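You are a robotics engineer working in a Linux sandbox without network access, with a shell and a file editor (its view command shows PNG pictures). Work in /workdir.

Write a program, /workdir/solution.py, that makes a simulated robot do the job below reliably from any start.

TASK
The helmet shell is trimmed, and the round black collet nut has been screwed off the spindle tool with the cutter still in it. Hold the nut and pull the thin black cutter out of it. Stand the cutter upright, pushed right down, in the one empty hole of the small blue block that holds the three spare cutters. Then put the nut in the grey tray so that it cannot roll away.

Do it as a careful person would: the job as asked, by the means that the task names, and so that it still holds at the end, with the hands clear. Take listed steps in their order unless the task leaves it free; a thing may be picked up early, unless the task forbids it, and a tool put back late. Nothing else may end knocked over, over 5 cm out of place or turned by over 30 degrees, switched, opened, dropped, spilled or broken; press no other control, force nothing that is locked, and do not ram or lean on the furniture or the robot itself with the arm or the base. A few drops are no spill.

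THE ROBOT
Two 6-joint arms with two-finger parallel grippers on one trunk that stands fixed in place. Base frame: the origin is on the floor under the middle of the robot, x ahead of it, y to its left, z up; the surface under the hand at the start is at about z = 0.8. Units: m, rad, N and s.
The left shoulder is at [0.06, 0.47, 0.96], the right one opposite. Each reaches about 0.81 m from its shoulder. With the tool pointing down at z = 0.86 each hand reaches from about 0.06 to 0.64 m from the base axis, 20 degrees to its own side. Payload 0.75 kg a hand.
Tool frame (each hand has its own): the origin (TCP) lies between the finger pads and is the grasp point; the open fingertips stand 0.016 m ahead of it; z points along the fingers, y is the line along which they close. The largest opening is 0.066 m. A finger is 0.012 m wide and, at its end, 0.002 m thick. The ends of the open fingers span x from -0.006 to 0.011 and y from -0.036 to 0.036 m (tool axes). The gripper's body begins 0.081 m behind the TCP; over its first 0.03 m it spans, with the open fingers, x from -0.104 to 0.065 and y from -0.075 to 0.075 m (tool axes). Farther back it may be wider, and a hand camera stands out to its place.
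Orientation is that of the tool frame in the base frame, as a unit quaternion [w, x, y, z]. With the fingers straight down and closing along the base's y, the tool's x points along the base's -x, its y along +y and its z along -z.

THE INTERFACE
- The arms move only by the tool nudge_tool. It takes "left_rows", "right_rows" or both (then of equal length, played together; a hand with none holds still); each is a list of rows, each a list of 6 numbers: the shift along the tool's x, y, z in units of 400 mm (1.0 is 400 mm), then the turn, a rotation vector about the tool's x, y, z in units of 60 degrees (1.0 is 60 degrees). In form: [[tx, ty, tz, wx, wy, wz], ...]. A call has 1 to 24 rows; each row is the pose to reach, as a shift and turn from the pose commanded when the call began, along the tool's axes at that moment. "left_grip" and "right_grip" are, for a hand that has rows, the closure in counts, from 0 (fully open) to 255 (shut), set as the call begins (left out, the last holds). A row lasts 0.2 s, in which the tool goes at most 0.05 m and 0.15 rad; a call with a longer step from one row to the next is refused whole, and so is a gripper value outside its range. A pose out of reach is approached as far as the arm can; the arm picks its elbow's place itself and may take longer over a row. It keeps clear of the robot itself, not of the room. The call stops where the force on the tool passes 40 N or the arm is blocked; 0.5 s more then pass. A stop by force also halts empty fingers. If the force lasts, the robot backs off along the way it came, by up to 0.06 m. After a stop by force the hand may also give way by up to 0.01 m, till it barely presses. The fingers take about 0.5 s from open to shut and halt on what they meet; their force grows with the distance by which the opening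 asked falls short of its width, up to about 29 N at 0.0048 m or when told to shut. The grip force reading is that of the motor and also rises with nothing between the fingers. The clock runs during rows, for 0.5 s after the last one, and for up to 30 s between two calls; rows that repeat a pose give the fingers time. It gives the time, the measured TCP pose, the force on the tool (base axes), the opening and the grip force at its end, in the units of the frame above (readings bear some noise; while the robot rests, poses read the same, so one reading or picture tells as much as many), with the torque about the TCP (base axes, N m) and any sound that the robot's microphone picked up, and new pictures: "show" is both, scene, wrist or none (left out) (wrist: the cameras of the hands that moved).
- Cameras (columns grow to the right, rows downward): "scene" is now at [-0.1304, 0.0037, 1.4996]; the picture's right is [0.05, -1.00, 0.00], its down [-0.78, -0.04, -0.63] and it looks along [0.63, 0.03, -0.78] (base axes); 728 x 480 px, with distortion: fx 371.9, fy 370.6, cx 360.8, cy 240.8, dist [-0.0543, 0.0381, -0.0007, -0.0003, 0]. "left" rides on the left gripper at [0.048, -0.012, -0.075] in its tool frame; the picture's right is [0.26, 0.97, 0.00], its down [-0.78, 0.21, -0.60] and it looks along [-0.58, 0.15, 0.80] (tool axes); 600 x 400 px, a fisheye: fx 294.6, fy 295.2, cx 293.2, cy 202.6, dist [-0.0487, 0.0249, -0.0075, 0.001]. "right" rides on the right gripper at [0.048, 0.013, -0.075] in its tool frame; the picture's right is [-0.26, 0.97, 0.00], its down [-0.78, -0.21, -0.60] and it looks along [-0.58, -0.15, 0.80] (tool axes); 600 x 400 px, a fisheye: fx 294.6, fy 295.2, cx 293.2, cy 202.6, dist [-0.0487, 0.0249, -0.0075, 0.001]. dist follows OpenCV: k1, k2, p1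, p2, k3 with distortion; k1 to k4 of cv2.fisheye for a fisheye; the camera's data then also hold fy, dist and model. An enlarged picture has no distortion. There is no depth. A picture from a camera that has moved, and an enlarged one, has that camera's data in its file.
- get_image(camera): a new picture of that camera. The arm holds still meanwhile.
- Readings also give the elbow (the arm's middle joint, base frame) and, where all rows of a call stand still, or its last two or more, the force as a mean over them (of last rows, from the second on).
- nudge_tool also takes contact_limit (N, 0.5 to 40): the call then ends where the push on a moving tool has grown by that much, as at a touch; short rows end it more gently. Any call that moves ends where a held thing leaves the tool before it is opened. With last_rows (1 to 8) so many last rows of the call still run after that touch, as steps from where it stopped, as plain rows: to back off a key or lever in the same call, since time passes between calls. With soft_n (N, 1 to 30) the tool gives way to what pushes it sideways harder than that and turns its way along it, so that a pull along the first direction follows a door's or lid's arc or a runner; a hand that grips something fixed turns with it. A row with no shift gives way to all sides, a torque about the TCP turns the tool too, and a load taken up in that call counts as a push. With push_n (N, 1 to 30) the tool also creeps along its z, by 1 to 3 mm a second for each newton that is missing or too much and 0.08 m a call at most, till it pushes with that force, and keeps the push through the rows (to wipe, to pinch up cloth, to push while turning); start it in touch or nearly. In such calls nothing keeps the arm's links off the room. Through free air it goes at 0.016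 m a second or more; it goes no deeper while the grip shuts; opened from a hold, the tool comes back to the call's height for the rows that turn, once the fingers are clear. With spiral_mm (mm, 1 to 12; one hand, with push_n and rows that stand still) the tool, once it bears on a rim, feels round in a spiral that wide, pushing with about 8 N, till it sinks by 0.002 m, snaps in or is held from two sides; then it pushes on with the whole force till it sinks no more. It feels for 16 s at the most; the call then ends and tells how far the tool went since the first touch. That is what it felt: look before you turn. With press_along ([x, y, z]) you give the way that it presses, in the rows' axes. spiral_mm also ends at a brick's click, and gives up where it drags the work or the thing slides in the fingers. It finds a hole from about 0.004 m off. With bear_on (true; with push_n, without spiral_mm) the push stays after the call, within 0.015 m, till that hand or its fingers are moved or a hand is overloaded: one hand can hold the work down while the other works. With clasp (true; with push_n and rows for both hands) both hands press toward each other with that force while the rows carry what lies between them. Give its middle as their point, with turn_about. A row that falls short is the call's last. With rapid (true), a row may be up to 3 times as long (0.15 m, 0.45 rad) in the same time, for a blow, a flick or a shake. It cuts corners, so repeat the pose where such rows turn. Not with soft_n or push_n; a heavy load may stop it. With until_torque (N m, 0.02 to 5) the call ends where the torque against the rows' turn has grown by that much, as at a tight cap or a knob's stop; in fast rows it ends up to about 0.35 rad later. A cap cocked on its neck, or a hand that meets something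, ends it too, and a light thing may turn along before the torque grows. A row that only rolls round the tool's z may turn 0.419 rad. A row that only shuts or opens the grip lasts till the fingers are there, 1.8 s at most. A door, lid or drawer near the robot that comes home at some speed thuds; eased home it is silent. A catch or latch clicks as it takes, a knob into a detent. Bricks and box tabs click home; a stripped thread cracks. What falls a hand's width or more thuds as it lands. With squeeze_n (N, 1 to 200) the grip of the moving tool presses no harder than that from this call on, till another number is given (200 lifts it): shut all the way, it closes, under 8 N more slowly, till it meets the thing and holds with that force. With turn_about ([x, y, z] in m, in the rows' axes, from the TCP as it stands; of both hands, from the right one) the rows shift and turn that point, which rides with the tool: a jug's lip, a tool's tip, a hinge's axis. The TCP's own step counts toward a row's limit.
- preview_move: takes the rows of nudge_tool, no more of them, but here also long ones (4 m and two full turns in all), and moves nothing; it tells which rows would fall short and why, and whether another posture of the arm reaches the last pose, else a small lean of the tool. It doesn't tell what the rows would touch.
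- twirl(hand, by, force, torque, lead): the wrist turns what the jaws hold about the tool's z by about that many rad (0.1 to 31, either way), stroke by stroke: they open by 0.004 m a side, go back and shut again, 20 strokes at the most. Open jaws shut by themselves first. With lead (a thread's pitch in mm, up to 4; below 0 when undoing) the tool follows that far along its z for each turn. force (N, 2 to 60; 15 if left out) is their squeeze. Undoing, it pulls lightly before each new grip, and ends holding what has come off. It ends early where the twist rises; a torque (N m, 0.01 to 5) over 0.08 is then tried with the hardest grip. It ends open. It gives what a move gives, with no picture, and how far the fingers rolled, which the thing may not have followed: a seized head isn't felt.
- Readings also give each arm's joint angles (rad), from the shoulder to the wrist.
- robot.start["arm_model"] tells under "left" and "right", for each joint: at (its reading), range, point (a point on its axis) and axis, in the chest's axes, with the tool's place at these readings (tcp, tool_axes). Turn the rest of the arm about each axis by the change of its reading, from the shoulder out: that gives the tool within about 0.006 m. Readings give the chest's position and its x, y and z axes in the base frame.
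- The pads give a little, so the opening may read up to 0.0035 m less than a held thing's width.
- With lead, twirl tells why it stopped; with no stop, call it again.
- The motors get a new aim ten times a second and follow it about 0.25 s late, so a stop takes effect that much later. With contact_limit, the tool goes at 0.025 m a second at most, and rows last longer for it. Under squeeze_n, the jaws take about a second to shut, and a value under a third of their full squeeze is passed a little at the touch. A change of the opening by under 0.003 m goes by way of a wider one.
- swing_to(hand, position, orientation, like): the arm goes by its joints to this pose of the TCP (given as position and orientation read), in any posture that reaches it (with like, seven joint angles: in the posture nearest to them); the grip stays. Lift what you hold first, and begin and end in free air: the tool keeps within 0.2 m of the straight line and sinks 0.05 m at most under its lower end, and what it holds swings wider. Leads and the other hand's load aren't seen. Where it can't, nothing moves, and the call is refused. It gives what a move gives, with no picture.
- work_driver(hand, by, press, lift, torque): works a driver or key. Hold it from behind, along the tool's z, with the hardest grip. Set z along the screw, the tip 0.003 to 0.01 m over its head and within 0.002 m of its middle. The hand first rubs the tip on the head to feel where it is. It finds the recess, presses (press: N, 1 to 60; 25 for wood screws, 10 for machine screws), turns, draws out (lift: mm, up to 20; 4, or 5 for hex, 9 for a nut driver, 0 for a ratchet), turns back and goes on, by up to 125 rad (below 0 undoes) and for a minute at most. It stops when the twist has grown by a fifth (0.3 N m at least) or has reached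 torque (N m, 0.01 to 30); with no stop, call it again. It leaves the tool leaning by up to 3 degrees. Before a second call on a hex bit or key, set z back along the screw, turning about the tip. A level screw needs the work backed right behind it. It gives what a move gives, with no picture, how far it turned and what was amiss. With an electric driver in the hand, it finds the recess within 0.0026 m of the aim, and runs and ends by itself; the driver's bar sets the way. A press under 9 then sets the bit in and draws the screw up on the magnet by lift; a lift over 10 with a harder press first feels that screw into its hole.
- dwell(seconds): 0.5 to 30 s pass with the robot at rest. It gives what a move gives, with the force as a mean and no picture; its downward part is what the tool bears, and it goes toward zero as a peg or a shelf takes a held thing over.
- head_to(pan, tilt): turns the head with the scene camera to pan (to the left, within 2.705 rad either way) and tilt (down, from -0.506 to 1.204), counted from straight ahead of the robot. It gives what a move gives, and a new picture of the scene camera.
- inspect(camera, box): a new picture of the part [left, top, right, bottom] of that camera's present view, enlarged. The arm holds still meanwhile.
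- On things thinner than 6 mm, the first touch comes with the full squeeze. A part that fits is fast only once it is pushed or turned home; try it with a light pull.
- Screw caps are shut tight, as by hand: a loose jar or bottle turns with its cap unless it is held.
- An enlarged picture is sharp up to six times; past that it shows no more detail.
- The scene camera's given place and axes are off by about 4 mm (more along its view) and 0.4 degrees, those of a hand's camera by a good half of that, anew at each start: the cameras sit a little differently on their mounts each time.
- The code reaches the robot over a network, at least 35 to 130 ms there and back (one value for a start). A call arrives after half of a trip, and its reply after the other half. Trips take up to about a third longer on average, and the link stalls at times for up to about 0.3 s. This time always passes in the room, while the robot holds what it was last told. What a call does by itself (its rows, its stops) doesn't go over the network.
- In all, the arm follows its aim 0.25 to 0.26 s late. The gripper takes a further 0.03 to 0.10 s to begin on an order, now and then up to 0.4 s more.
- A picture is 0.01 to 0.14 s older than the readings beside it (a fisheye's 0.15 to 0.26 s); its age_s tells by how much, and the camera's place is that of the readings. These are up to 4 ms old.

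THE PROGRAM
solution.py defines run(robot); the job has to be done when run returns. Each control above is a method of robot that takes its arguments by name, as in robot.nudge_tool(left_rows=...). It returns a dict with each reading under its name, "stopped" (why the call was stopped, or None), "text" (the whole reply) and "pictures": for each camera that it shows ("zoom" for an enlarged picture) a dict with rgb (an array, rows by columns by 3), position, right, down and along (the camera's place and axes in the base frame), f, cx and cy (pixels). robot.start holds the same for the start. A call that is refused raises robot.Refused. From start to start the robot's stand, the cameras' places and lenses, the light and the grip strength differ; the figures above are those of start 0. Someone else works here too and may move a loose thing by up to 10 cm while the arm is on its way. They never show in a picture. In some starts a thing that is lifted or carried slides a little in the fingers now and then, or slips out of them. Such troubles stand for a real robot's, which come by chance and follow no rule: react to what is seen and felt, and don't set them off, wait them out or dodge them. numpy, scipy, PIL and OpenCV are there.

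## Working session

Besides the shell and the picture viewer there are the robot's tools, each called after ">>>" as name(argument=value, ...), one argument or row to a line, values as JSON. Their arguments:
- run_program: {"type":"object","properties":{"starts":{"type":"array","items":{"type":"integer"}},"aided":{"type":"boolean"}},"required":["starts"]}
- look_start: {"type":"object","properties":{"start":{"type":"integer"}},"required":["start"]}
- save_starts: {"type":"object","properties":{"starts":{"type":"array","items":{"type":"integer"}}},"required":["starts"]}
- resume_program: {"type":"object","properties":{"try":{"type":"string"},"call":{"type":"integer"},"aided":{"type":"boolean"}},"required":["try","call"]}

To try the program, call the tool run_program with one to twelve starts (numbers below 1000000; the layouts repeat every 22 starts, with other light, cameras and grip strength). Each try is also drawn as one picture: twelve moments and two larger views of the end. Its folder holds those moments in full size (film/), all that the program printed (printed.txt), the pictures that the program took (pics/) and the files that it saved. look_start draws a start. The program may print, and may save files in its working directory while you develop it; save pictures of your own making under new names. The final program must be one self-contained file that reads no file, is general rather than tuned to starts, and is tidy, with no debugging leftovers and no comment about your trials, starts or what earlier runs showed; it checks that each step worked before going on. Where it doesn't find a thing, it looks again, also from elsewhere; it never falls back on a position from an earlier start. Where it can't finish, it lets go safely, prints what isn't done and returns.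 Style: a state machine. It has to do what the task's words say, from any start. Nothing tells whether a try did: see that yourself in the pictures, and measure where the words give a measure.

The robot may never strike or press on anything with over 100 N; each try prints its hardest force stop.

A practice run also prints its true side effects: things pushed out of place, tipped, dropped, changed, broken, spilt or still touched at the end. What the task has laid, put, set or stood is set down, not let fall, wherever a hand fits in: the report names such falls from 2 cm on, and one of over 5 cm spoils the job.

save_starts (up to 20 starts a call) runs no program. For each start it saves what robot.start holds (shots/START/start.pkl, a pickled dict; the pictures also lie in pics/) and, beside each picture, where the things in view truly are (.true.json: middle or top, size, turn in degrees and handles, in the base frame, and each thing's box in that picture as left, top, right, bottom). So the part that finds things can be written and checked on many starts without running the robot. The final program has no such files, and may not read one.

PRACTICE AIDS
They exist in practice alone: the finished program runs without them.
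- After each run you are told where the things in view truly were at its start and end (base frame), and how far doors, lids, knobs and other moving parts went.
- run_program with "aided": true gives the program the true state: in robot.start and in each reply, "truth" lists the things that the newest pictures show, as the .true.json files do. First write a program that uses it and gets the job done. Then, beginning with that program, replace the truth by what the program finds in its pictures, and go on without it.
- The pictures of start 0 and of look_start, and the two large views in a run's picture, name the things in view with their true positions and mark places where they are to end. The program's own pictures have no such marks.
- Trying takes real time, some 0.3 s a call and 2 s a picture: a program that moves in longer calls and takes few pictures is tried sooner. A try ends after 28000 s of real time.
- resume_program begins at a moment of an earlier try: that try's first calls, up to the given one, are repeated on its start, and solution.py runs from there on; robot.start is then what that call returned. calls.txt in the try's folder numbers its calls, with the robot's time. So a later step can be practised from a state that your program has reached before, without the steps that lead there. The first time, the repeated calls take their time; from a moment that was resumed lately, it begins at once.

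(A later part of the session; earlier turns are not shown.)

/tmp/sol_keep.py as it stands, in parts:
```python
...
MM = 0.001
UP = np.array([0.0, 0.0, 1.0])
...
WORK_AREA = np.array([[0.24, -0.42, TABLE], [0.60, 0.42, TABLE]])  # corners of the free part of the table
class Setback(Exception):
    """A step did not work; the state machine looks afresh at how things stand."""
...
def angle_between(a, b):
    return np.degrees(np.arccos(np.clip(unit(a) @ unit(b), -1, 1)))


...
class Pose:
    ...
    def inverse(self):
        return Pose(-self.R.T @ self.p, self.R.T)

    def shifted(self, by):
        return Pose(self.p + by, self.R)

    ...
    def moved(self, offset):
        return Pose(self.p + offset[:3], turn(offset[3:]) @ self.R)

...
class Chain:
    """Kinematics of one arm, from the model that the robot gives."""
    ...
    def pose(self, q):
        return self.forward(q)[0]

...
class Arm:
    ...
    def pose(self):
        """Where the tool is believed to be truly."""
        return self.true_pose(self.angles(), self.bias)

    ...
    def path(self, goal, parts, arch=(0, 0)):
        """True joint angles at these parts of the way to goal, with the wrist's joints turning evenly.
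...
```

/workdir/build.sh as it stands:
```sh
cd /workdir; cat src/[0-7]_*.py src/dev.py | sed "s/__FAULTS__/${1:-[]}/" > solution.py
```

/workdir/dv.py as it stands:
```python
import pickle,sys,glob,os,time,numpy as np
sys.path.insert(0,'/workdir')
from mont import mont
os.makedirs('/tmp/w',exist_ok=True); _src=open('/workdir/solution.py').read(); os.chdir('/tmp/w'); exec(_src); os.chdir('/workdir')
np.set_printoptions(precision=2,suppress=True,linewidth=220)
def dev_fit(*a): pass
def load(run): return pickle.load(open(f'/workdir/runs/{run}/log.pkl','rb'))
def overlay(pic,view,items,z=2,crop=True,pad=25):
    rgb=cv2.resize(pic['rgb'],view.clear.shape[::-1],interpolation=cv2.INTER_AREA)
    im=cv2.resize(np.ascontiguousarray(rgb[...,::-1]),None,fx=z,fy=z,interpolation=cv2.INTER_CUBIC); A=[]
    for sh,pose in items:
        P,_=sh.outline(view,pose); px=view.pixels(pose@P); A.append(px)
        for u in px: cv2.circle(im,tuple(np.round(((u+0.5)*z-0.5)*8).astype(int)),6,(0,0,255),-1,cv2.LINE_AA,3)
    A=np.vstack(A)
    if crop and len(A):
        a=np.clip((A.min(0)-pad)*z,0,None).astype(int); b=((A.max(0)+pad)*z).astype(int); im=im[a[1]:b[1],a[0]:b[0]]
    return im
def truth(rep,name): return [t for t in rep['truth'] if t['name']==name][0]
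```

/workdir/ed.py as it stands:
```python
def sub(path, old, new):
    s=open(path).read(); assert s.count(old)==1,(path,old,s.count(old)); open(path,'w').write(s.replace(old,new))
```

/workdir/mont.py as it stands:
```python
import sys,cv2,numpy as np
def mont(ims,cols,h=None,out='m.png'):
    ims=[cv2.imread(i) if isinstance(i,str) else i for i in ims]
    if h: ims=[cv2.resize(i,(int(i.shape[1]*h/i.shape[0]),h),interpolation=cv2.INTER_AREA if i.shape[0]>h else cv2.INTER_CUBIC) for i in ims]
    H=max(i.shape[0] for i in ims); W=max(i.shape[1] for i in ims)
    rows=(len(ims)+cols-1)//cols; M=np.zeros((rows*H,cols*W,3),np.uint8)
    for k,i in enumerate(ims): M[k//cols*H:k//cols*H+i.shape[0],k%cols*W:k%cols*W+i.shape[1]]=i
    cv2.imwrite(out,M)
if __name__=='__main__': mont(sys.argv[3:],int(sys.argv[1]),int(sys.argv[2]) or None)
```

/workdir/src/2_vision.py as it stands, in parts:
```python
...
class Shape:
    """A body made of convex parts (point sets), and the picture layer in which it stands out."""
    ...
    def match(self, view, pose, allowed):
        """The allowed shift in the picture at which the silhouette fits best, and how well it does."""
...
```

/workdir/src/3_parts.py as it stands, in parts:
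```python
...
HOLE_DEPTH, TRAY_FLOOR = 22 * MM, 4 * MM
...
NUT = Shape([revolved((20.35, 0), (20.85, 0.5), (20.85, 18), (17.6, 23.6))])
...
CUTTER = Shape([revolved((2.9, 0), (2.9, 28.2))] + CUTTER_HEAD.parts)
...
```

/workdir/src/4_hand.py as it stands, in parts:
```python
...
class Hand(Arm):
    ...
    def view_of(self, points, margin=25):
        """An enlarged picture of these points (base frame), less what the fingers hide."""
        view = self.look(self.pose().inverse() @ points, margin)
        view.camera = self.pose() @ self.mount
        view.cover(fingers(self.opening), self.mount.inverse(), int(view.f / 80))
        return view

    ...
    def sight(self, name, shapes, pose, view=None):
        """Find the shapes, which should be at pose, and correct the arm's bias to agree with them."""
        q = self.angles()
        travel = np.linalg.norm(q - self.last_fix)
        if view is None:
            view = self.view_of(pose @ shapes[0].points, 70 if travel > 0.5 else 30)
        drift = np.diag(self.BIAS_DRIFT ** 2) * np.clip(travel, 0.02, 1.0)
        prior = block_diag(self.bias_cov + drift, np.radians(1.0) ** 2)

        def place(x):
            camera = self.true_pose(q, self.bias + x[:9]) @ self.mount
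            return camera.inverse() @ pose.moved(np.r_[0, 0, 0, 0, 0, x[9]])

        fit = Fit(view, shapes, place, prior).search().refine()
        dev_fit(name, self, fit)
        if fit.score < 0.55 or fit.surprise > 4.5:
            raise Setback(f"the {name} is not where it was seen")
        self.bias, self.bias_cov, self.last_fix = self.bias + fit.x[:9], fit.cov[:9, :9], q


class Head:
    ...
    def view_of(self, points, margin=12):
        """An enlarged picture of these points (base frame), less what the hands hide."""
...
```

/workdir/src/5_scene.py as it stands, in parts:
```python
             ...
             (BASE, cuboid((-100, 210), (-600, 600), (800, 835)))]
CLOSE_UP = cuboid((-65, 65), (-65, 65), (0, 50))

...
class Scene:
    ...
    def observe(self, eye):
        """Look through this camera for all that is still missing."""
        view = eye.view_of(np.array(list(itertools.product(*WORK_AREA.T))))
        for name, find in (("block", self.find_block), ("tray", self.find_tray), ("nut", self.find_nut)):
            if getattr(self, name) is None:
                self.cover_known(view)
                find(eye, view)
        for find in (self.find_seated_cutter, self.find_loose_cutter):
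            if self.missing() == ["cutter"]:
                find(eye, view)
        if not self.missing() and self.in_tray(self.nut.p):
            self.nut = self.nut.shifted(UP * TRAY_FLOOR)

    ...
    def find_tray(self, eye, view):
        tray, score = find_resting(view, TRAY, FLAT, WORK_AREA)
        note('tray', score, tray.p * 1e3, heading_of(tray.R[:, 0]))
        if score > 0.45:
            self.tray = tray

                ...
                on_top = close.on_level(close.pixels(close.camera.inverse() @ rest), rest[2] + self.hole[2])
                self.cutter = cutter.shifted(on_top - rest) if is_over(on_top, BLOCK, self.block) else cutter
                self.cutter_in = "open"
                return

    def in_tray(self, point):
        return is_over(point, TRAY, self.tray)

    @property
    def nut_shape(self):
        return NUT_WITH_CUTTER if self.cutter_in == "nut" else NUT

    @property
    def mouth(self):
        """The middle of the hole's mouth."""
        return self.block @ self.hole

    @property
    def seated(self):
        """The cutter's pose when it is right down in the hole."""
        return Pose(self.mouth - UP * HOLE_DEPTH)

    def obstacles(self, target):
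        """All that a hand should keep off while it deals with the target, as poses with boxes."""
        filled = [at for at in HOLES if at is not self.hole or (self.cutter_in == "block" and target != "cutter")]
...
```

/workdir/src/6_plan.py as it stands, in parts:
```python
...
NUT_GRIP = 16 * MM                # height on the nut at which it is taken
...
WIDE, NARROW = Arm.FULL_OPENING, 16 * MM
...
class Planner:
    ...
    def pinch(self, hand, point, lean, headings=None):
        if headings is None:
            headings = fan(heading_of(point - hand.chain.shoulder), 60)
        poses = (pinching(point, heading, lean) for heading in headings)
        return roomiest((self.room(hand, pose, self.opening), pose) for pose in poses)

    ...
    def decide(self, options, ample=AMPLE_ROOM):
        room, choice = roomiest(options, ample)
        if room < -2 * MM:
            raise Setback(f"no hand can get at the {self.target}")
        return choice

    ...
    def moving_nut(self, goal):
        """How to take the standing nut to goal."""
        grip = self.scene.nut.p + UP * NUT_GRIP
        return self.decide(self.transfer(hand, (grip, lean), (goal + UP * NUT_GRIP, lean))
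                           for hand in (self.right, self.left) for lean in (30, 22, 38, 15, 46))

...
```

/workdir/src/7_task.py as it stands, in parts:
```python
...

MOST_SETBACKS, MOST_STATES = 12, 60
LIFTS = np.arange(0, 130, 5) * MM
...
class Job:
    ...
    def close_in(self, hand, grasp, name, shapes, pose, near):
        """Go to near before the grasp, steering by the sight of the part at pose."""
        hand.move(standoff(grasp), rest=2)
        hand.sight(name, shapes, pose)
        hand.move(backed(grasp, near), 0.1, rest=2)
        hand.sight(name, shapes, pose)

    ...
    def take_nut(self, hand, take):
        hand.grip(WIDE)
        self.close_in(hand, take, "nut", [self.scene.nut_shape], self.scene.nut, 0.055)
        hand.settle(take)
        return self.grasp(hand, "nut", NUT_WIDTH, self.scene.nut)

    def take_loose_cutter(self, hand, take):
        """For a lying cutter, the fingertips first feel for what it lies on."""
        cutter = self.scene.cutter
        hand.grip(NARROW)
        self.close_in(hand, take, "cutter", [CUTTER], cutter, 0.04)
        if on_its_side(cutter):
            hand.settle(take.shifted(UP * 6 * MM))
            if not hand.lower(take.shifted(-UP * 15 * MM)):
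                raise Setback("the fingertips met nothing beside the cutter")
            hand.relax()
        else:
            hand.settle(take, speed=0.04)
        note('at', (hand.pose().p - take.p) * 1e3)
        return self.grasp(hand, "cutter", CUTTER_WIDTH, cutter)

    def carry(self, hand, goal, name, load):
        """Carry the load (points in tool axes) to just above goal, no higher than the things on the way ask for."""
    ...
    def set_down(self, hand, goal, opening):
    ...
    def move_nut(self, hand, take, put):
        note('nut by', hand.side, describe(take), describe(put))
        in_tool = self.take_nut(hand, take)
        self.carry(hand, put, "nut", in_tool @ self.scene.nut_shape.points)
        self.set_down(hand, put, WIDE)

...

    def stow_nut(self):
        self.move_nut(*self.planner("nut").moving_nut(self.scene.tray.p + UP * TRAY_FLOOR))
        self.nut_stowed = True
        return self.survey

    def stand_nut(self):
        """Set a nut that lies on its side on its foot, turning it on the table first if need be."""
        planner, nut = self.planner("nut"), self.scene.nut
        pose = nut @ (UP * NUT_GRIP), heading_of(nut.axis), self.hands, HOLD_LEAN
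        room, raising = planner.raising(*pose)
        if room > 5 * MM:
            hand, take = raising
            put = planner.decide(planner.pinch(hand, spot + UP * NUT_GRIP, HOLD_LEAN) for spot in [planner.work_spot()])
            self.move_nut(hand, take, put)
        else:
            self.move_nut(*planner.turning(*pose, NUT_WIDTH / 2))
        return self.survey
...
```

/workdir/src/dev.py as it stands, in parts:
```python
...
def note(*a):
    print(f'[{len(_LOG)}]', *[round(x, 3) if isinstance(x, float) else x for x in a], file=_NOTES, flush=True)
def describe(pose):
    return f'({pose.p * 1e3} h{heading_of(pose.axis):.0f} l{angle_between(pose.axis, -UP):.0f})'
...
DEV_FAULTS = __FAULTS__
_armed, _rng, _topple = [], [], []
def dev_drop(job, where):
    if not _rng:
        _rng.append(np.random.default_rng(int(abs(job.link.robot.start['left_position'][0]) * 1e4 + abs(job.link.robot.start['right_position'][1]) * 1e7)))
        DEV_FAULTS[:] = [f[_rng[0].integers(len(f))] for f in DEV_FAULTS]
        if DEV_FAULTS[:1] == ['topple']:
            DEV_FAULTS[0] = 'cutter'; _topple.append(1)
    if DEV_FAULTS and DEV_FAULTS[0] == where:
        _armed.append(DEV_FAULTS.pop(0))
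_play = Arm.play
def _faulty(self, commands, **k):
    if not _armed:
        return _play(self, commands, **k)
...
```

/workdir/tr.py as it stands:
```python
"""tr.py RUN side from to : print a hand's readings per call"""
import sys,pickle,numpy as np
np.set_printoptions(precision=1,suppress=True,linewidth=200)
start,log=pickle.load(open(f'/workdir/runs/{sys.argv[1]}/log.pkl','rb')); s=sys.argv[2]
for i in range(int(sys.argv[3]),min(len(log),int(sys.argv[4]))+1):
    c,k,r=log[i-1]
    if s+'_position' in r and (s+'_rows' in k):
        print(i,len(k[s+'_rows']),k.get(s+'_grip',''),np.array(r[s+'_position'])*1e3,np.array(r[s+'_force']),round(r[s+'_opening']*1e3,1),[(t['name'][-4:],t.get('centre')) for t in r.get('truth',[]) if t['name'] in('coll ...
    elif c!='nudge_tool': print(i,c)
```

View /workdir/m.png

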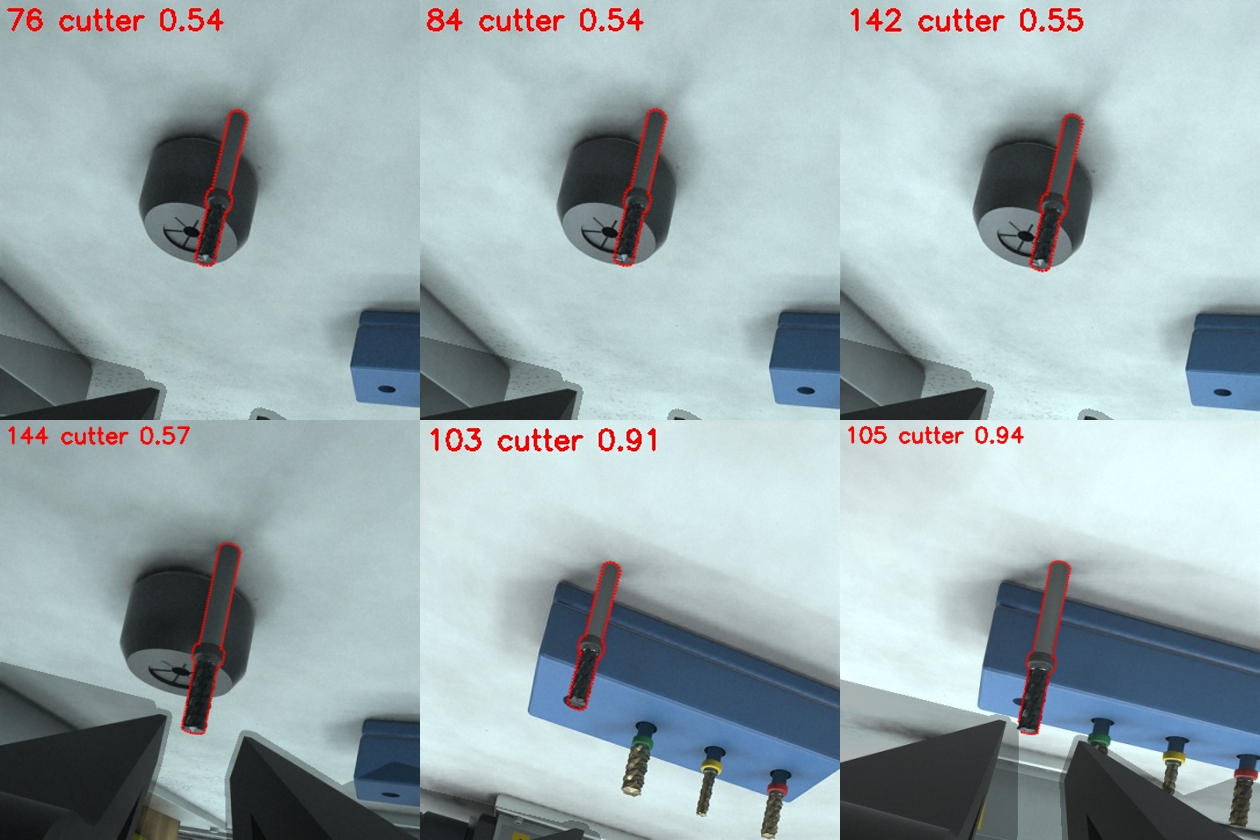

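```bash
cd /workdir && python3 tr.py 016_start20 right 28 44; python3 tr.py 016_start20 left 13 19;  python3 tr.py 016_start21 left 15 21; python3 tr.py 015_start21 left 15 24; python3 tr.py 015_start20 left 13 19
```

```text
28 8  [399.6  46.5 871.1] [ -9.9 -14.4   1.6] 66.0 [] 
29 inspect
30 9  [413.3  70.9 822.9] [-10.6 -16.6   3.1] 66.0 [] 
31 3  [412.7  72.2 824.2] [-10.9 -18.2   2.4] 66.0 [] 
32 3 255 [413.2  73.6 824.6] [-13.  -18.7   1.5] 40.9 [] 
33 5  [411.5  72.2 838. ] [  0.   -0.6 -10.5] 40.9 [] 
34 4  [413.4  72.1 844. ] [13.1 20.3 -6.5] 40.9 [] 
35 8  [315.5 100.4 847.9] [ 6.6 14.6  0.2] 5.5 [] 
36 1  [316.  100.6 847.6] [3.5 2.7 5. ] 5.5 [] 
37 2  [316.4 101.3 847.4] [-2.  -4.6  5.6] 5.5 [] 
38 4  [316.9 101.2 847.6] [ 4.2  7.6 -0.3] 5.3 [] 
39 3 111 [316.5 101.4 847.9] [-0.5  0.4 -3. ] 37.5 [] 
40 4  [308.3  83.1 884.3] [ 7.9 17.8 -4.2] 37.5 [] 
41 3  [307.4  77.9 932.7] [ 0.  -0.9 -8.6] 37.5 [] 
42 15  [ 285.1 -200.9  998. ] [ 7.5 10.  -0.1] 37.5 [] 
43 15  [ 270.1 -367.7 1028.8] [9.5 5.6 4.1] 37.5 [] 
44 inspect
13 9  [471.7  61.7 819.9] [-11.6  10.7   3.5] 66.0 [] 
14 3 255 [472.5  61.6 819.9] [-9.8 10.   4.2] 40.9 [] 
15 5  [470.3  63.7 835.7] [  3.7  -4.6 -10.4] 40.9 [] 
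16 4  [469.1  62.2 838.1] [  8.   -7.  -10.2] 40.9 [] 
17 11  [338.  101.4 849.5] [-9.2 10.3  1.4] 0.0 [] stopped in row 9 (left hand): the held t
18 4  [331.5 120.  877.8] [  9.4 -10.8  -5.7] 0.0 [] 
19 3  [329.6 122.9 932. ] [ 0.6  0.7 -8.9] 0.0 [] 
15 3  [466.3  50.  818.9] [-7.7  6.9  2. ] 66.0 [] 
16 3 255 [466.3  49.8 819. ] [-6.   6.7  1.3] 40.8 [] 
17 5  [465.5  50.9 836.8] [ -0.4  -0.5 -11.3] 40.8 [] 
18 3  [467.   52.5 841.7] [ 15.5 -15.4  -6.2] 40.8 [] 
19 11  [354.6  84.7 851.7] [-8.9  9.1  2.2] 0.0 [] stopped in row 8 (left hand): the held t
20 4  [347.8 102.7 878.9] [  9.4 -11.8  -6.4] 0.0 [] 
21 3  [346.5 106.9 932.8] [-0.6 -0.9 -9.9] 0.0 [] 
15 3 255 [467.1  48.1 819.8] [ 4.  -4.1  7.1] 40.8 [] 
16 5  [466.   49.9 836.1] [ -0.4   0.2 -10.3] 40.8 [] 
17 3  [468.   48.6 842.4] [ 2.7 -3.7 -8.2] 40.8 [] 
18 11  [320.1  96.  847.2] [ 10.6 -13.2  -7.1] 40.8 [] 
19 3  [317.8  93.4 829.7] [0.2 0.1 5. ] 40.8 [] 
20 1  [317.3  94.9 825.6] [-2.8  5.1  2.6] 40.8 [] 
21 1  [317.3  94.8 823.3] [-3.2  6.1  5.3] 40.8 [] 
22 1  [317.3  94.6 820.2] [-2.4  0.9  4.3] 40.8 [] 
23 1  [317.7  93.7 819.7] [-1.1  1.4  7.2] 40.8 [] 
24 2  [318.9  92.6 819.7] [ 1.3  0.5 12.9] 40.8 [] 
13 9  [472.6  61.7 820.2] [-11.6  10.4   4. ] 66.0 [] 
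14 3 255 [473.1  61.6 820.2] [-10.1   8.5   3.5] 40.9 [] 
15 5  [471.4  63.8 837.6] [ 4.3 -5.6 -9.7] 40.9 [] 
16 3  [473.3  62.6 844.6] [ 8.7 -9.6 -6.8] 40.9 [] 
17 12  [353.9  98.6 851.7] [-8.4  9.3  2.7] 0.0 [] stopped in row 8 (left hand): the held t
18 4  [347.1 116.2 879.7] [  9.7 -10.9  -5.5] 0.0 [] 
19 3  [345.4 118.9 932.5] [ 0.9  0.7 -8.6] 0.0 [] 
```

```bash
cd /workdir && cat > b13.py <<'E'
from dv import *
import re
rows=[]
for run in sorted(glob.glob('runs/01[2-6]_start*')):
    name=run.split('/')[1]
    if not os.path.exists(run+'/log.pkl'): continue
    start,log=load(name)
    for l in open(run+'/notes.txt'):
        m=re.match(r'\[(\d+)\] fit (left|right) (nut|block|cutter) ([\d.]+) s([\d.]+) \[(.*?)\] \[(.*?)\]',l)
        if not m: continue
        i=int(m[1]); side=m[2]; x=np.r_[np.radians([float(v) for v in m[6].split()]),np.array([float(v) for v in m[7].split()])*1e-3]
        r=[r for c,k,r in log[:i] if side+'_position' in r][-1]
        ch=Chain(start,side); q=np.array(r[side+'_joint angles'])[ch.joints]
        a=ch.pose(q); b=ch.pose(q+x[:6]).shifted(x[6:])
        pt=np.array([0,0,0.08])
        rows.append((name,i,side,m[3],float(m[4]),float(m[5]),np.linalg.norm(a@pt-b@pt)*1e3))
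rows=[r for r in rows if r[4]>0.5]
print(len(rows))
for k in (5,6):
    print([ (r[0][4:],r[1],r[2][0],r[3],r[5],round(r[6])) for r in sorted(rows,key=lambda r:-r[k])[:10]])
print(np.percentile([r[6] for r in rows],[50,90,99]))
print(sorted((r[4],r[3]) for r in rows)[:24])
E
python3 b13.py
```

```text
329
[('start7', 96, 'r', 'nut', 2.8, 2), ('start2', 149, 'r', 'nut', 2.5, 6), ('start10', 36, 'l', 'nut', 2.3, 35), ('start2', 10, 'l', 'nut', 2.2, 10), ('start24', 10, 'l', 'nut', 2.2, 8), ('start24', 10, 'l', 'nut', 2.2, 8), ('start11', 41, 'r', 'nut', 2.1, 19), ('start5', 188, 'r', 'nut', 2.0, 1), ('start24', 77, 'l', 'cutter', 1.9, 14), ('start5', 24, 'l', 'nut', 1.8, 17)]
[('start10', 36, 'l', 'nut', 2.3, 35), ('start20', 49, 'l', 'nut', 1.6, 32), ('start20', 52, 'l', 'nut', 1.6, 32), ('start9', 31, 'l', 'nut', 1.6, 25), ('start13', 34, 'l', 'nut', 1.4, 24), ('start21', 42, 'r', 'nut', 1.5, 23), ('start11', 10, 'l', 'nut', 1.3, 22), ('start20', 95, 'l', 'cutter', 1.8, 20), ('start11', 41, 'r', 'nut', 2.1, 19), ('start19', 81, 'l', 'cutter', 1.2, 18)]
[ 2.71 10.85 24.57]
[(0.52, 'cutter'), (0.53, 'cutter'), (0.54, 'cutter'), (0.54, 'cutter'), (0.54, 'cutter'), (0.54, 'cutter'), (0.54, 'cutter'), (0.55, 'cutter'), (0.55, 'cutter'), (0.57, 'cutter'), (0.58, 'nut'), (0.62, 'nut'), (0.7, 'nut'), (0.72, 'nut'), (0.72, 'nut'), (0.72, 'nut'), (0.73, 'nut'), (0.73, 'nut'), (0.74, 'nut'), (0.76, 'nut'), (0.77, 'nut'), (0.77, 'nut'), (0.79, 'nut'), (0.8, 'nut')]
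```

```bash
cd /workdir && python3 - <<'E'
from ed import sub
sub('src/4_hand.py','fit.surprise > 4.5','fit.surprise > 3.6')
sub('src/5_scene.py','''    @property
    def mouth(self):''','''    @property
    def cutter_shape(self):
        """Next to the nut, a loose cutter makes one black silhouette with it."""
        if np.linalg.norm(self.cutter @ CUTTER.middle - self.nut.p) > 0.07:
            return CUTTER
        return Shape(CUTTER.parts + [self.cutter.inverse() @ self.nut @ part for part in NUT.parts])

    @property
    def mouth(self):''')
p='src/7_task.py'
sub(p,'self.close_in(hand, take, "cutter", [CUTTER], cutter, 0.04)','self.close_in(hand, take, "cutter", [self.scene.cutter_shape], cutter, 0.04)')
sub(p,'''    def stow_nut(self):
        self.move_nut(*self.planner("nut").moving_nut(self.scene.tray.p + UP * TRAY_FLOOR))
        self.nut_stowed = True
''','''    def stow_nut(self):
        """Stand the nut on its flat foot in the middle of the tray; follow the tray if that has been moved."""
        scene = self.scene
        hand, take, put = self.planner("nut").moving_nut(scene.tray.p + UP * TRAY_FLOOR)
        note('nut by', hand.side, describe(take), describe(put))
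        load = self.take_nut(hand, take) @ NUT.points
        self.carry(hand, put, "nut", load)
        expected = scene.tray.p
        scene.find_tray(self.head, self.head.view_of(WORK_CORNERS))
        if np.linalg.norm(scene.tray.p - expected) > 25 * MM:
            planner, grip = self.planner("nut"), scene.tray.p + UP * (TRAY_FLOOR + NUT_GRIP)
            put = planner.decide([planner.pinch(hand, grip, angle_between(put.axis, -UP))])
            self.carry(hand, put, "nut", load)
        self.set_down(hand, put, WIDE)
        self.nut_stowed = True
''')
sub(p,'MOST_SETBACKS, MOST_STATES = 12, 60','MOST_SETBACKS, MOST_STATES = 12, 100')
sub('src/5_scene.py','view = eye.view_of(np.array(list(itertools.product(*WORK_AREA.T))))','view = eye.view_of(WORK_CORNERS)')
sub('src/5_scene.py','CLOSE_UP = ','WORK_CORNERS = np.array(list(itertools.product(*WORK_AREA.T)))\nCLOSE_UP = ')
sub('src/dev.py','''        _armed.append(DEV_FAULTS.pop(0))
''','''        _armed.append(DEV_FAULTS.pop(0))
    elif DEV_FAULTS and DEV_FAULTS[0] == 'keep' and where == 'over':
        DEV_FAULTS.pop(0); note('FAULT keep'); raise Setback('dev keep')
''')
E
sh build.sh "[['topple'],['keep','none']]"
```

```text
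(no output)
```

>>> run_program(
  starts=[25,26,27,28,29,30],
)

```text
start 25: the program ran to its end; ended at 180 s after 109 calls; force stops 0; side effects: none; picture: runs/017_start25/film.png
truly, at the start (base frame, m): collet nut middle [0.47, 0.0, 0.812], turned -90.0 degrees; black router burr middle [0.47, 0.0, 0.839], turned -90.0 degrees; fourth burr stand hole top [0.45, 0.125, 0.808], turned -90.0 degrees; scrap tray middle [0.45, -0.19, 0.822], turned -90.0 degrees; thick router burr middle [0.45, 0.155, 0.833], turned -90.0 degrees; slim router burr middle [0.45, 0.185, 0.833], turned -90.0 degrees; medium router burr middle [0.45, 0.215, 0.833], turned -90.0 degrees; burr stand middle [0.45, 0.17, 0.815], turned -90.0 degrees; toggle clamp lever middle [0.629, -0.297, 0.917], turned to -0.0 degrees (shut 0.0, open 62.0); spindle tool middle [0.69, 0.141, 0.867], turned 0.0 degrees; toggle clamp arm middle [0.768, -0.297, 0.916], turned to 0.0 degrees (shut -1.0, open 100.0)
truly, at the end (base frame, m): collet nut middle [0.344, 0.081, 0.812], turned -38.0 degrees; black router burr middle [0.352, 0.105, 0.804], turned -86.0 degrees; fourth burr stand hole top [0.45, 0.125, 0.808], turned -90.0 degrees; scrap tray middle [0.45, -0.19, 0.822], turned -90.0 degrees; medium router burr middle [0.45, 0.215, 0.833], turned -90.0 degrees; slim router burr middle [0.45, 0.185, 0.833], turned -90.0 degrees; thick router burr middle [0.45, 0.155, 0.833], turned -90.0 degrees; burr stand middle [0.45, 0.17, 0.815], turned -90.0 degrees; toggle clamp lever middle [0.629, -0.297, 0.917], turned to -0.0 degrees (shut 0.0, open 62.0)
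truly, parts that move: toggle clamp lever turns from 0 (shut) to 62 (open) degrees: -0 at the start, -0 to -0 on the way, -0 at the end; toggle clamp arm turns from -1 (shut) to 100 (open) degrees: 0 at the start, 0 to 0 on the way, 0 at the end
Setback in fetch_nut: the nut has slipped out.
Setback in stand_cutter: dev slip.
Setback in pick_up_cutter: no hand can get at the cutter.
Setback in pick_up_cutter: no hand can get at the cutter.
Setback in pick_up_cutter: no hand can get at the cutter.
Setback in pick_up_cutter: no hand can get at the cutter.
Setback in pick_up_cutter: no hand can get at the cutter.
Setback in pick_up_cutter: no hand can get at the cutter.
Setback in pick_up_cutter: no hand can get at the cutter.
Setback in pick_up_cutter: no hand can get at the cutter.
Setback in pick_up_cutter: no hand can get at the cutter.
Setback in pick_up_cutter: no hand can get at the cutter.
Setback in pick_up_cutter: no hand can get at the cutter.
Not done: the cutter does not stand in the block; the nut is not in the tray.

start 26: the program ran to its end; ended at 304 s after 181 calls; force stops 0; side effects: none; picture: runs/017_start26/film.png
truly, at the start (base frame, m): collet nut middle [0.47, -0.05, 0.812], turned -90.0 degrees; black router burr middle [0.47, -0.05, 0.839], turned -90.0 degrees; fourth burr stand hole top [0.45, 0.075, 0.808], turned -90.0 degrees; scrap tray middle [0.45, -0.24, 0.822], turned -90.0 degrees; thick router burr middle [0.45, 0.105, 0.833], turned -90.0 degrees; slim router burr middle [0.45, 0.135, 0.833], turned -90.0 degrees; medium router burr middle [0.45, 0.165, 0.833], turned -90.0 degrees; burr stand middle [0.45, 0.12, 0.815], turned -90.0 degrees; toggle clamp lever middle [0.629, -0.347, 0.917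], turned to -0.0 degrees (shut 0.0, open 62.0)
truly, at the end (base frame, m): collet nut middle [0.453, -0.232, 0.816], turned -106.0 degrees; black router burr middle [0.448, 0.075, 0.833], turned -5.0 degrees; fourth burr stand hole top [0.449, 0.075, 0.808], turned -91.0 degrees; scrap tray middle [0.451, -0.238, 0.822], turned -90.0 degrees; medium router burr middle [0.45, 0.165, 0.833], turned -91.0 degrees; slim router burr middle [0.449, 0.135, 0.833], turned -91.0 degrees; toggle clamp lever middle [0.629, -0.347, 0.917], turned to -0.0 degrees (shut 0.0, open 62.0); thick router burr middle [0.449, 0.105, 0.833], turned -91.0 degrees; burr stand middle [0.449, 0.12, 0.815], turned -91.0 degrees
truly, parts that move: toggle clamp lever turns from 0 (shut) to 62 (open) degrees: -0 at the start, -0 to -0 on the way, -0 at the end; toggle clamp arm turns from -1 (shut) to 100 (open) degrees: 0 at the start, 0 to 0 on the way, 0 at the end
Setback in stand_cutter: dev slip.
Done: the cutter stands in the block and the nut stands in the tray.

start 27: the program ran to its end; ended at 420 s after 257 calls; force stops 0; side effects: none; picture: runs/017_start27/film.png
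truly, at the start (base frame, m): collet nut middle [0.47, 0.05, 0.812], turned -90.0 degrees; black router burr middle [0.47, 0.05, 0.839], turned -90.0 degrees; fourth burr stand hole top [0.45, 0.175, 0.808], turned -90.0 degrees; scrap tray middle [0.45, -0.14, 0.822], turned -90.0 degrees; thick router burr middle [0.45, 0.205, 0.833], turned -90.0 degrees; slim router burr middle [0.45, 0.235, 0.833], turned -90.0 degrees; medium router burr middle [0.45, 0.265, 0.833], turned -90.0 degrees; burr stand middle [0.45, 0.22, 0.815], turned -90.0 degrees; spindle tool middle [0.69, 0.191, 0.867], turned 0.0 degrees; toggle clamp lever middle [0.629, -0.247, 0.917], turned to -0.0 degrees (shut 0.0, open 62.0)
truly, at the end (base frame, m): collet nut middle [0.307, 0.083, 0.812], turned -77.0 degrees; black router burr middle [0.37, 0.172, 0.804], turned -52.0 degrees; fourth burr stand hole top [0.45, 0.175, 0.808], turned -90.0 degrees; scrap tray middle [0.45, -0.14, 0.822], turned -90.0 degrees; medium router burr middle [0.45, 0.265, 0.833], turned -90.0 degrees; slim router burr middle [0.45, 0.235, 0.833], turned -90.0 degrees; thick router burr middle [0.45, 0.205, 0.833], turned -90.0 degrees; burr stand middle [0.45, 0.22, 0.815], turned -90.0 degrees; toggle clamp lever middle [0.629, -0.247, 0.917], turned to -0.0 degrees (shut 0.0, open 62.0)
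truly, parts that move: toggle clamp lever turns from 0 (shut) to 62 (open) degrees: -0 at the start, -0 to -0 on the way, -0 at the end; toggle clamp arm turns from -1 (shut) to 100 (open) degrees: 0 at the start, 0 to 0 on the way, 0 at the end
Setback in fetch_nut: the left arm was stopped: stopped in row 9 (left hand): the held thing left the tool; the commanded pose is now the measured one.
Setback in stand_cutter: dev slip.
Setback in pick_up_cutter: the cutter is not where it was seen.
Setback in stand_cutter: dev keep.
Setback in stand_cutter: the block is not where it was seen.
Setback in stand_cutter: the block is not where it was seen.
Setback in stand_cutter: the block is not where it was seen.
Setback in stand_cutter: the block is not where it was seen.
Setback in stand_cutter: the block is not where it was seen.
Setback in stand_cutter: the block is not where it was seen.
Setback in stand_cutter: the block is not where it was seen.
Setback in stand_cutter: the block is not where it was seen.
Setback in stand_cutter: the block is not where it was seen.
Not done: the cutter does not stand in the block; the nut is not in the tray.

start 28: the program ran to its end; ended at 203 s after 130 calls; force stops 0; side effects: none; picture: runs/017_start28/film.png
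truly, at the start (base frame, m): collet nut middle [0.47, 0.0, 0.812], turned -90.0 degrees; black router burr middle [0.47, 0.0, 0.839], turned -90.0 degrees; fourth burr stand hole top [0.45, 0.125, 0.808], turned -90.0 degrees; scrap tray middle [0.45, -0.19, 0.822], turned -90.0 degrees; thick router burr middle [0.45, 0.155, 0.833], turned -90.0 degrees; slim router burr middle [0.45, 0.185, 0.833], turned -90.0 degrees; medium router burr middle [0.45, 0.215, 0.833], turned -90.0 degrees; burr stand middle [0.45, 0.17, 0.815], turned -90.0 degrees; toggle clamp lever middle [0.629, -0.297, 0.917], turned to -0.0 degrees (shut 0.0, open 62.0); spindle tool middle [0.69, 0.141, 0.867], turned 0.0 degrees; toggle clamp arm middle [0.768, -0.297, 0.916], turned to 0.0 degrees (shut -1.0, open 100.0)
truly, at the end (base frame, m): collet nut middle [0.335, 0.075, 0.812], turned -37.0 degrees; black router burr middle [0.361, 0.094, 0.804], turned 1.0 degrees; fourth burr stand hole top [0.45, 0.125, 0.808], turned -90.0 degrees; scrap tray middle [0.45, -0.19, 0.822], turned -90.0 degrees; medium router burr middle [0.45, 0.215, 0.833], turned -90.0 degrees; slim router burr middle [0.45, 0.185, 0.833], turned -90.0 degrees; thick router burr middle [0.45, 0.155, 0.833], turned -90.0 degrees; burr stand middle [0.45, 0.17, 0.815], turned -90.0 degrees; toggle clamp lever middle [0.629, -0.297, 0.917], turned to -0.0 degrees (shut 0.0, open 62.0)
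truly, parts that move: toggle clamp lever turns from 0 (shut) to 62 (open) degrees: -0 at the start, -0 to -0 on the way, -0 at the end; toggle clamp arm turns from -1 (shut) to 100 (open) degrees: 0 at the start, 0 to 0 on the way, 0 at the end
Setback in stand_cutter: dev slip.
Setback in pick_up_cutter: no hand can get at the cutter.
Setback in pick_up_cutter: no hand can get at the cutter.
Setback in pick_up_cutter: no hand can get at the cutter.
Setback in pick_up_cutter: no hand can get at the cutter.
Setback in pick_up_cutter: no hand can get at the cutter.
Setback in pick_up_cutter: no hand can get at the cutter.
Setback in pick_up_cutter: no hand can get at the cutter.
Setback in pick_up_cutter: no hand can get at the cutter.
Setback in pick_up_cutter: no hand can get at the cutter.
Setback in pick_up_cutter: no hand can get at the cutter.
Setback in pick_up_cutter: no hand can get at the cutter.
Setback in pick_up_cutter: no hand can get at the cutter.
Not done: the cutter does not stand in the block; the nut is not in the tray.

start 29: the program ran to its end; ended at 559 s after 317 calls; force stops 0; side effects: none; picture: runs/017_start29/film.png
truly, at the start (base frame, m): collet nut middle [0.47, -0.05, 0.812], turned -90.0 degrees; black router burr middle [0.47, -0.05, 0.839], turned -90.0 degrees; fourth burr stand hole top [0.45, 0.075, 0.808], turned -90.0 degrees; scrap tray middle [0.45, -0.24, 0.822], turned -90.0 degrees; thick router burr middle [0.45, 0.105, 0.833], turned -90.0 degrees; slim router burr middle [0.45, 0.135, 0.833], turned -90.0 degrees; medium router burr middle [0.45, 0.165, 0.833], turned -90.0 degrees; burr stand middle [0.45, 0.12, 0.815], turned -90.0 degrees; toggle clamp lever middle [0.629, -0.347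, 0.917], turned to -0.0 degrees (shut 0.0, open 62.0)
truly, at the end (base frame, m): collet nut middle [0.339, 0.015, 0.812], turned -38.0 degrees; black router burr middle [0.31, 0.057, 0.804], turned 13.0 degrees; fourth burr stand hole top [0.45, 0.075, 0.808], turned -90.0 degrees; scrap tray middle [0.45, -0.24, 0.822], turned -90.0 degrees; medium router burr middle [0.45, 0.165, 0.833], turned -90.0 degrees; slim router burr middle [0.45, 0.135, 0.833], turned -90.0 degrees; thick router burr middle [0.45, 0.105, 0.833], turned -90.0 degrees; burr stand middle [0.45, 0.12, 0.815], turned -90.0 degrees; toggle clamp lever middle [0.629, -0.347, 0.917], turned to -0.0 degrees (shut 0.0, open 62.0)
truly, parts that move: toggle clamp lever turns from 0 (shut) to 62 (open) degrees: -0 at the start, -0 to -0 on the way, -0 at the end; toggle clamp arm turns from -1 (shut) to 100 (open) degrees: 0 at the start, 0 to 0 on the way, 0 at the end
Setback in stand_cutter: dev slip.
Setback in pick_up_cutter: the cutter is not where it was seen.
Setback in pick_up_cutter: no hand can get at the cutter.
Setback in pick_up_cutter: the cutter is not where it was seen.
Setback in pick_up_cutter: the cutter is not where it was seen.
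Setback in pick_up_cutter: no hand can get at the cutter.
Setback in pick_up_cutter: the cutter is not where it was seen.
Setback in pick_up_cutter: the cutter is not where it was seen.
Setback in pick_up_cutter: the cutter is not where it was seen.
Setback in pick_up_cutter: the cutter is not where it was seen.
Setback in pick_up_cutter: the cutter is not where it was seen.
Setback in pick_up_cutter: the cutter is not where it was seen.
Setback in pick_up_cutter: the cutter is not where it was seen.
Not done: the cutter does not stand in the block; the nut is not in the tray.

start 30: the program ran to its end; ended at 289 s after 192 calls; force stops 0; side effects: none; picture: runs/017_start30/film.png
truly, at the start (base frame, m): collet nut middle [0.47, 0.05, 0.812], turned -90.0 degrees; black router burr middle [0.47, 0.05, 0.839], turned -90.0 degrees; fourth burr stand hole top [0.45, 0.175, 0.808], turned -90.0 degrees; scrap tray middle [0.45, -0.14, 0.822], turned -90.0 degrees; thick router burr middle [0.45, 0.205, 0.833], turned -90.0 degrees; slim router burr middle [0.45, 0.235, 0.833], turned -90.0 degrees; medium router burr middle [0.45, 0.265, 0.833], turned -90.0 degrees; burr stand middle [0.45, 0.22, 0.815], turned -90.0 degrees; toggle clamp lever middle [0.629, -0.247, 0.917], turned to -0.0 degrees (shut 0.0, open 62.0); spindle tool middle [0.69, 0.191, 0.867], turned 0.0 degrees
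truly, at the end (base frame, m): collet nut middle [0.448, -0.14, 0.816], turned -177.0 degrees; black router burr middle [0.446, 0.176, 0.833], turned -144.0 degrees; fourth burr stand hole top [0.447, 0.176, 0.808], turned -91.0 degrees; scrap tray middle [0.451, -0.14, 0.822], turned -90.0 degrees; medium router burr middle [0.449, 0.266, 0.833], turned -91.0 degrees; slim router burr middle [0.448, 0.236, 0.833], turned -91.0 degrees; thick router burr middle [0.448, 0.206, 0.833], turned -91.0 degrees; burr stand middle [0.448, 0.221, 0.815], turned -91.0 degrees; toggle clamp lever middle [0.629, -0.247, 0.917], turned to -0.0 degrees (shut 0.0, open 62.0)
truly, parts that move: toggle clamp lever turns from 0 (shut) to 62 (open) degrees: -0 at the start, -0 to -0 on the way, -0 at the end; toggle clamp arm turns from -1 (shut) to 100 (open) degrees: 0 at the start, 0 to 0 on the way, 0 at the end
Setback in stand_cutter: dev slip.
Setback in stand_cutter: the cutter does not go into the hole.
Done: the cutter stands in the block and the nut stands in the tray.
```

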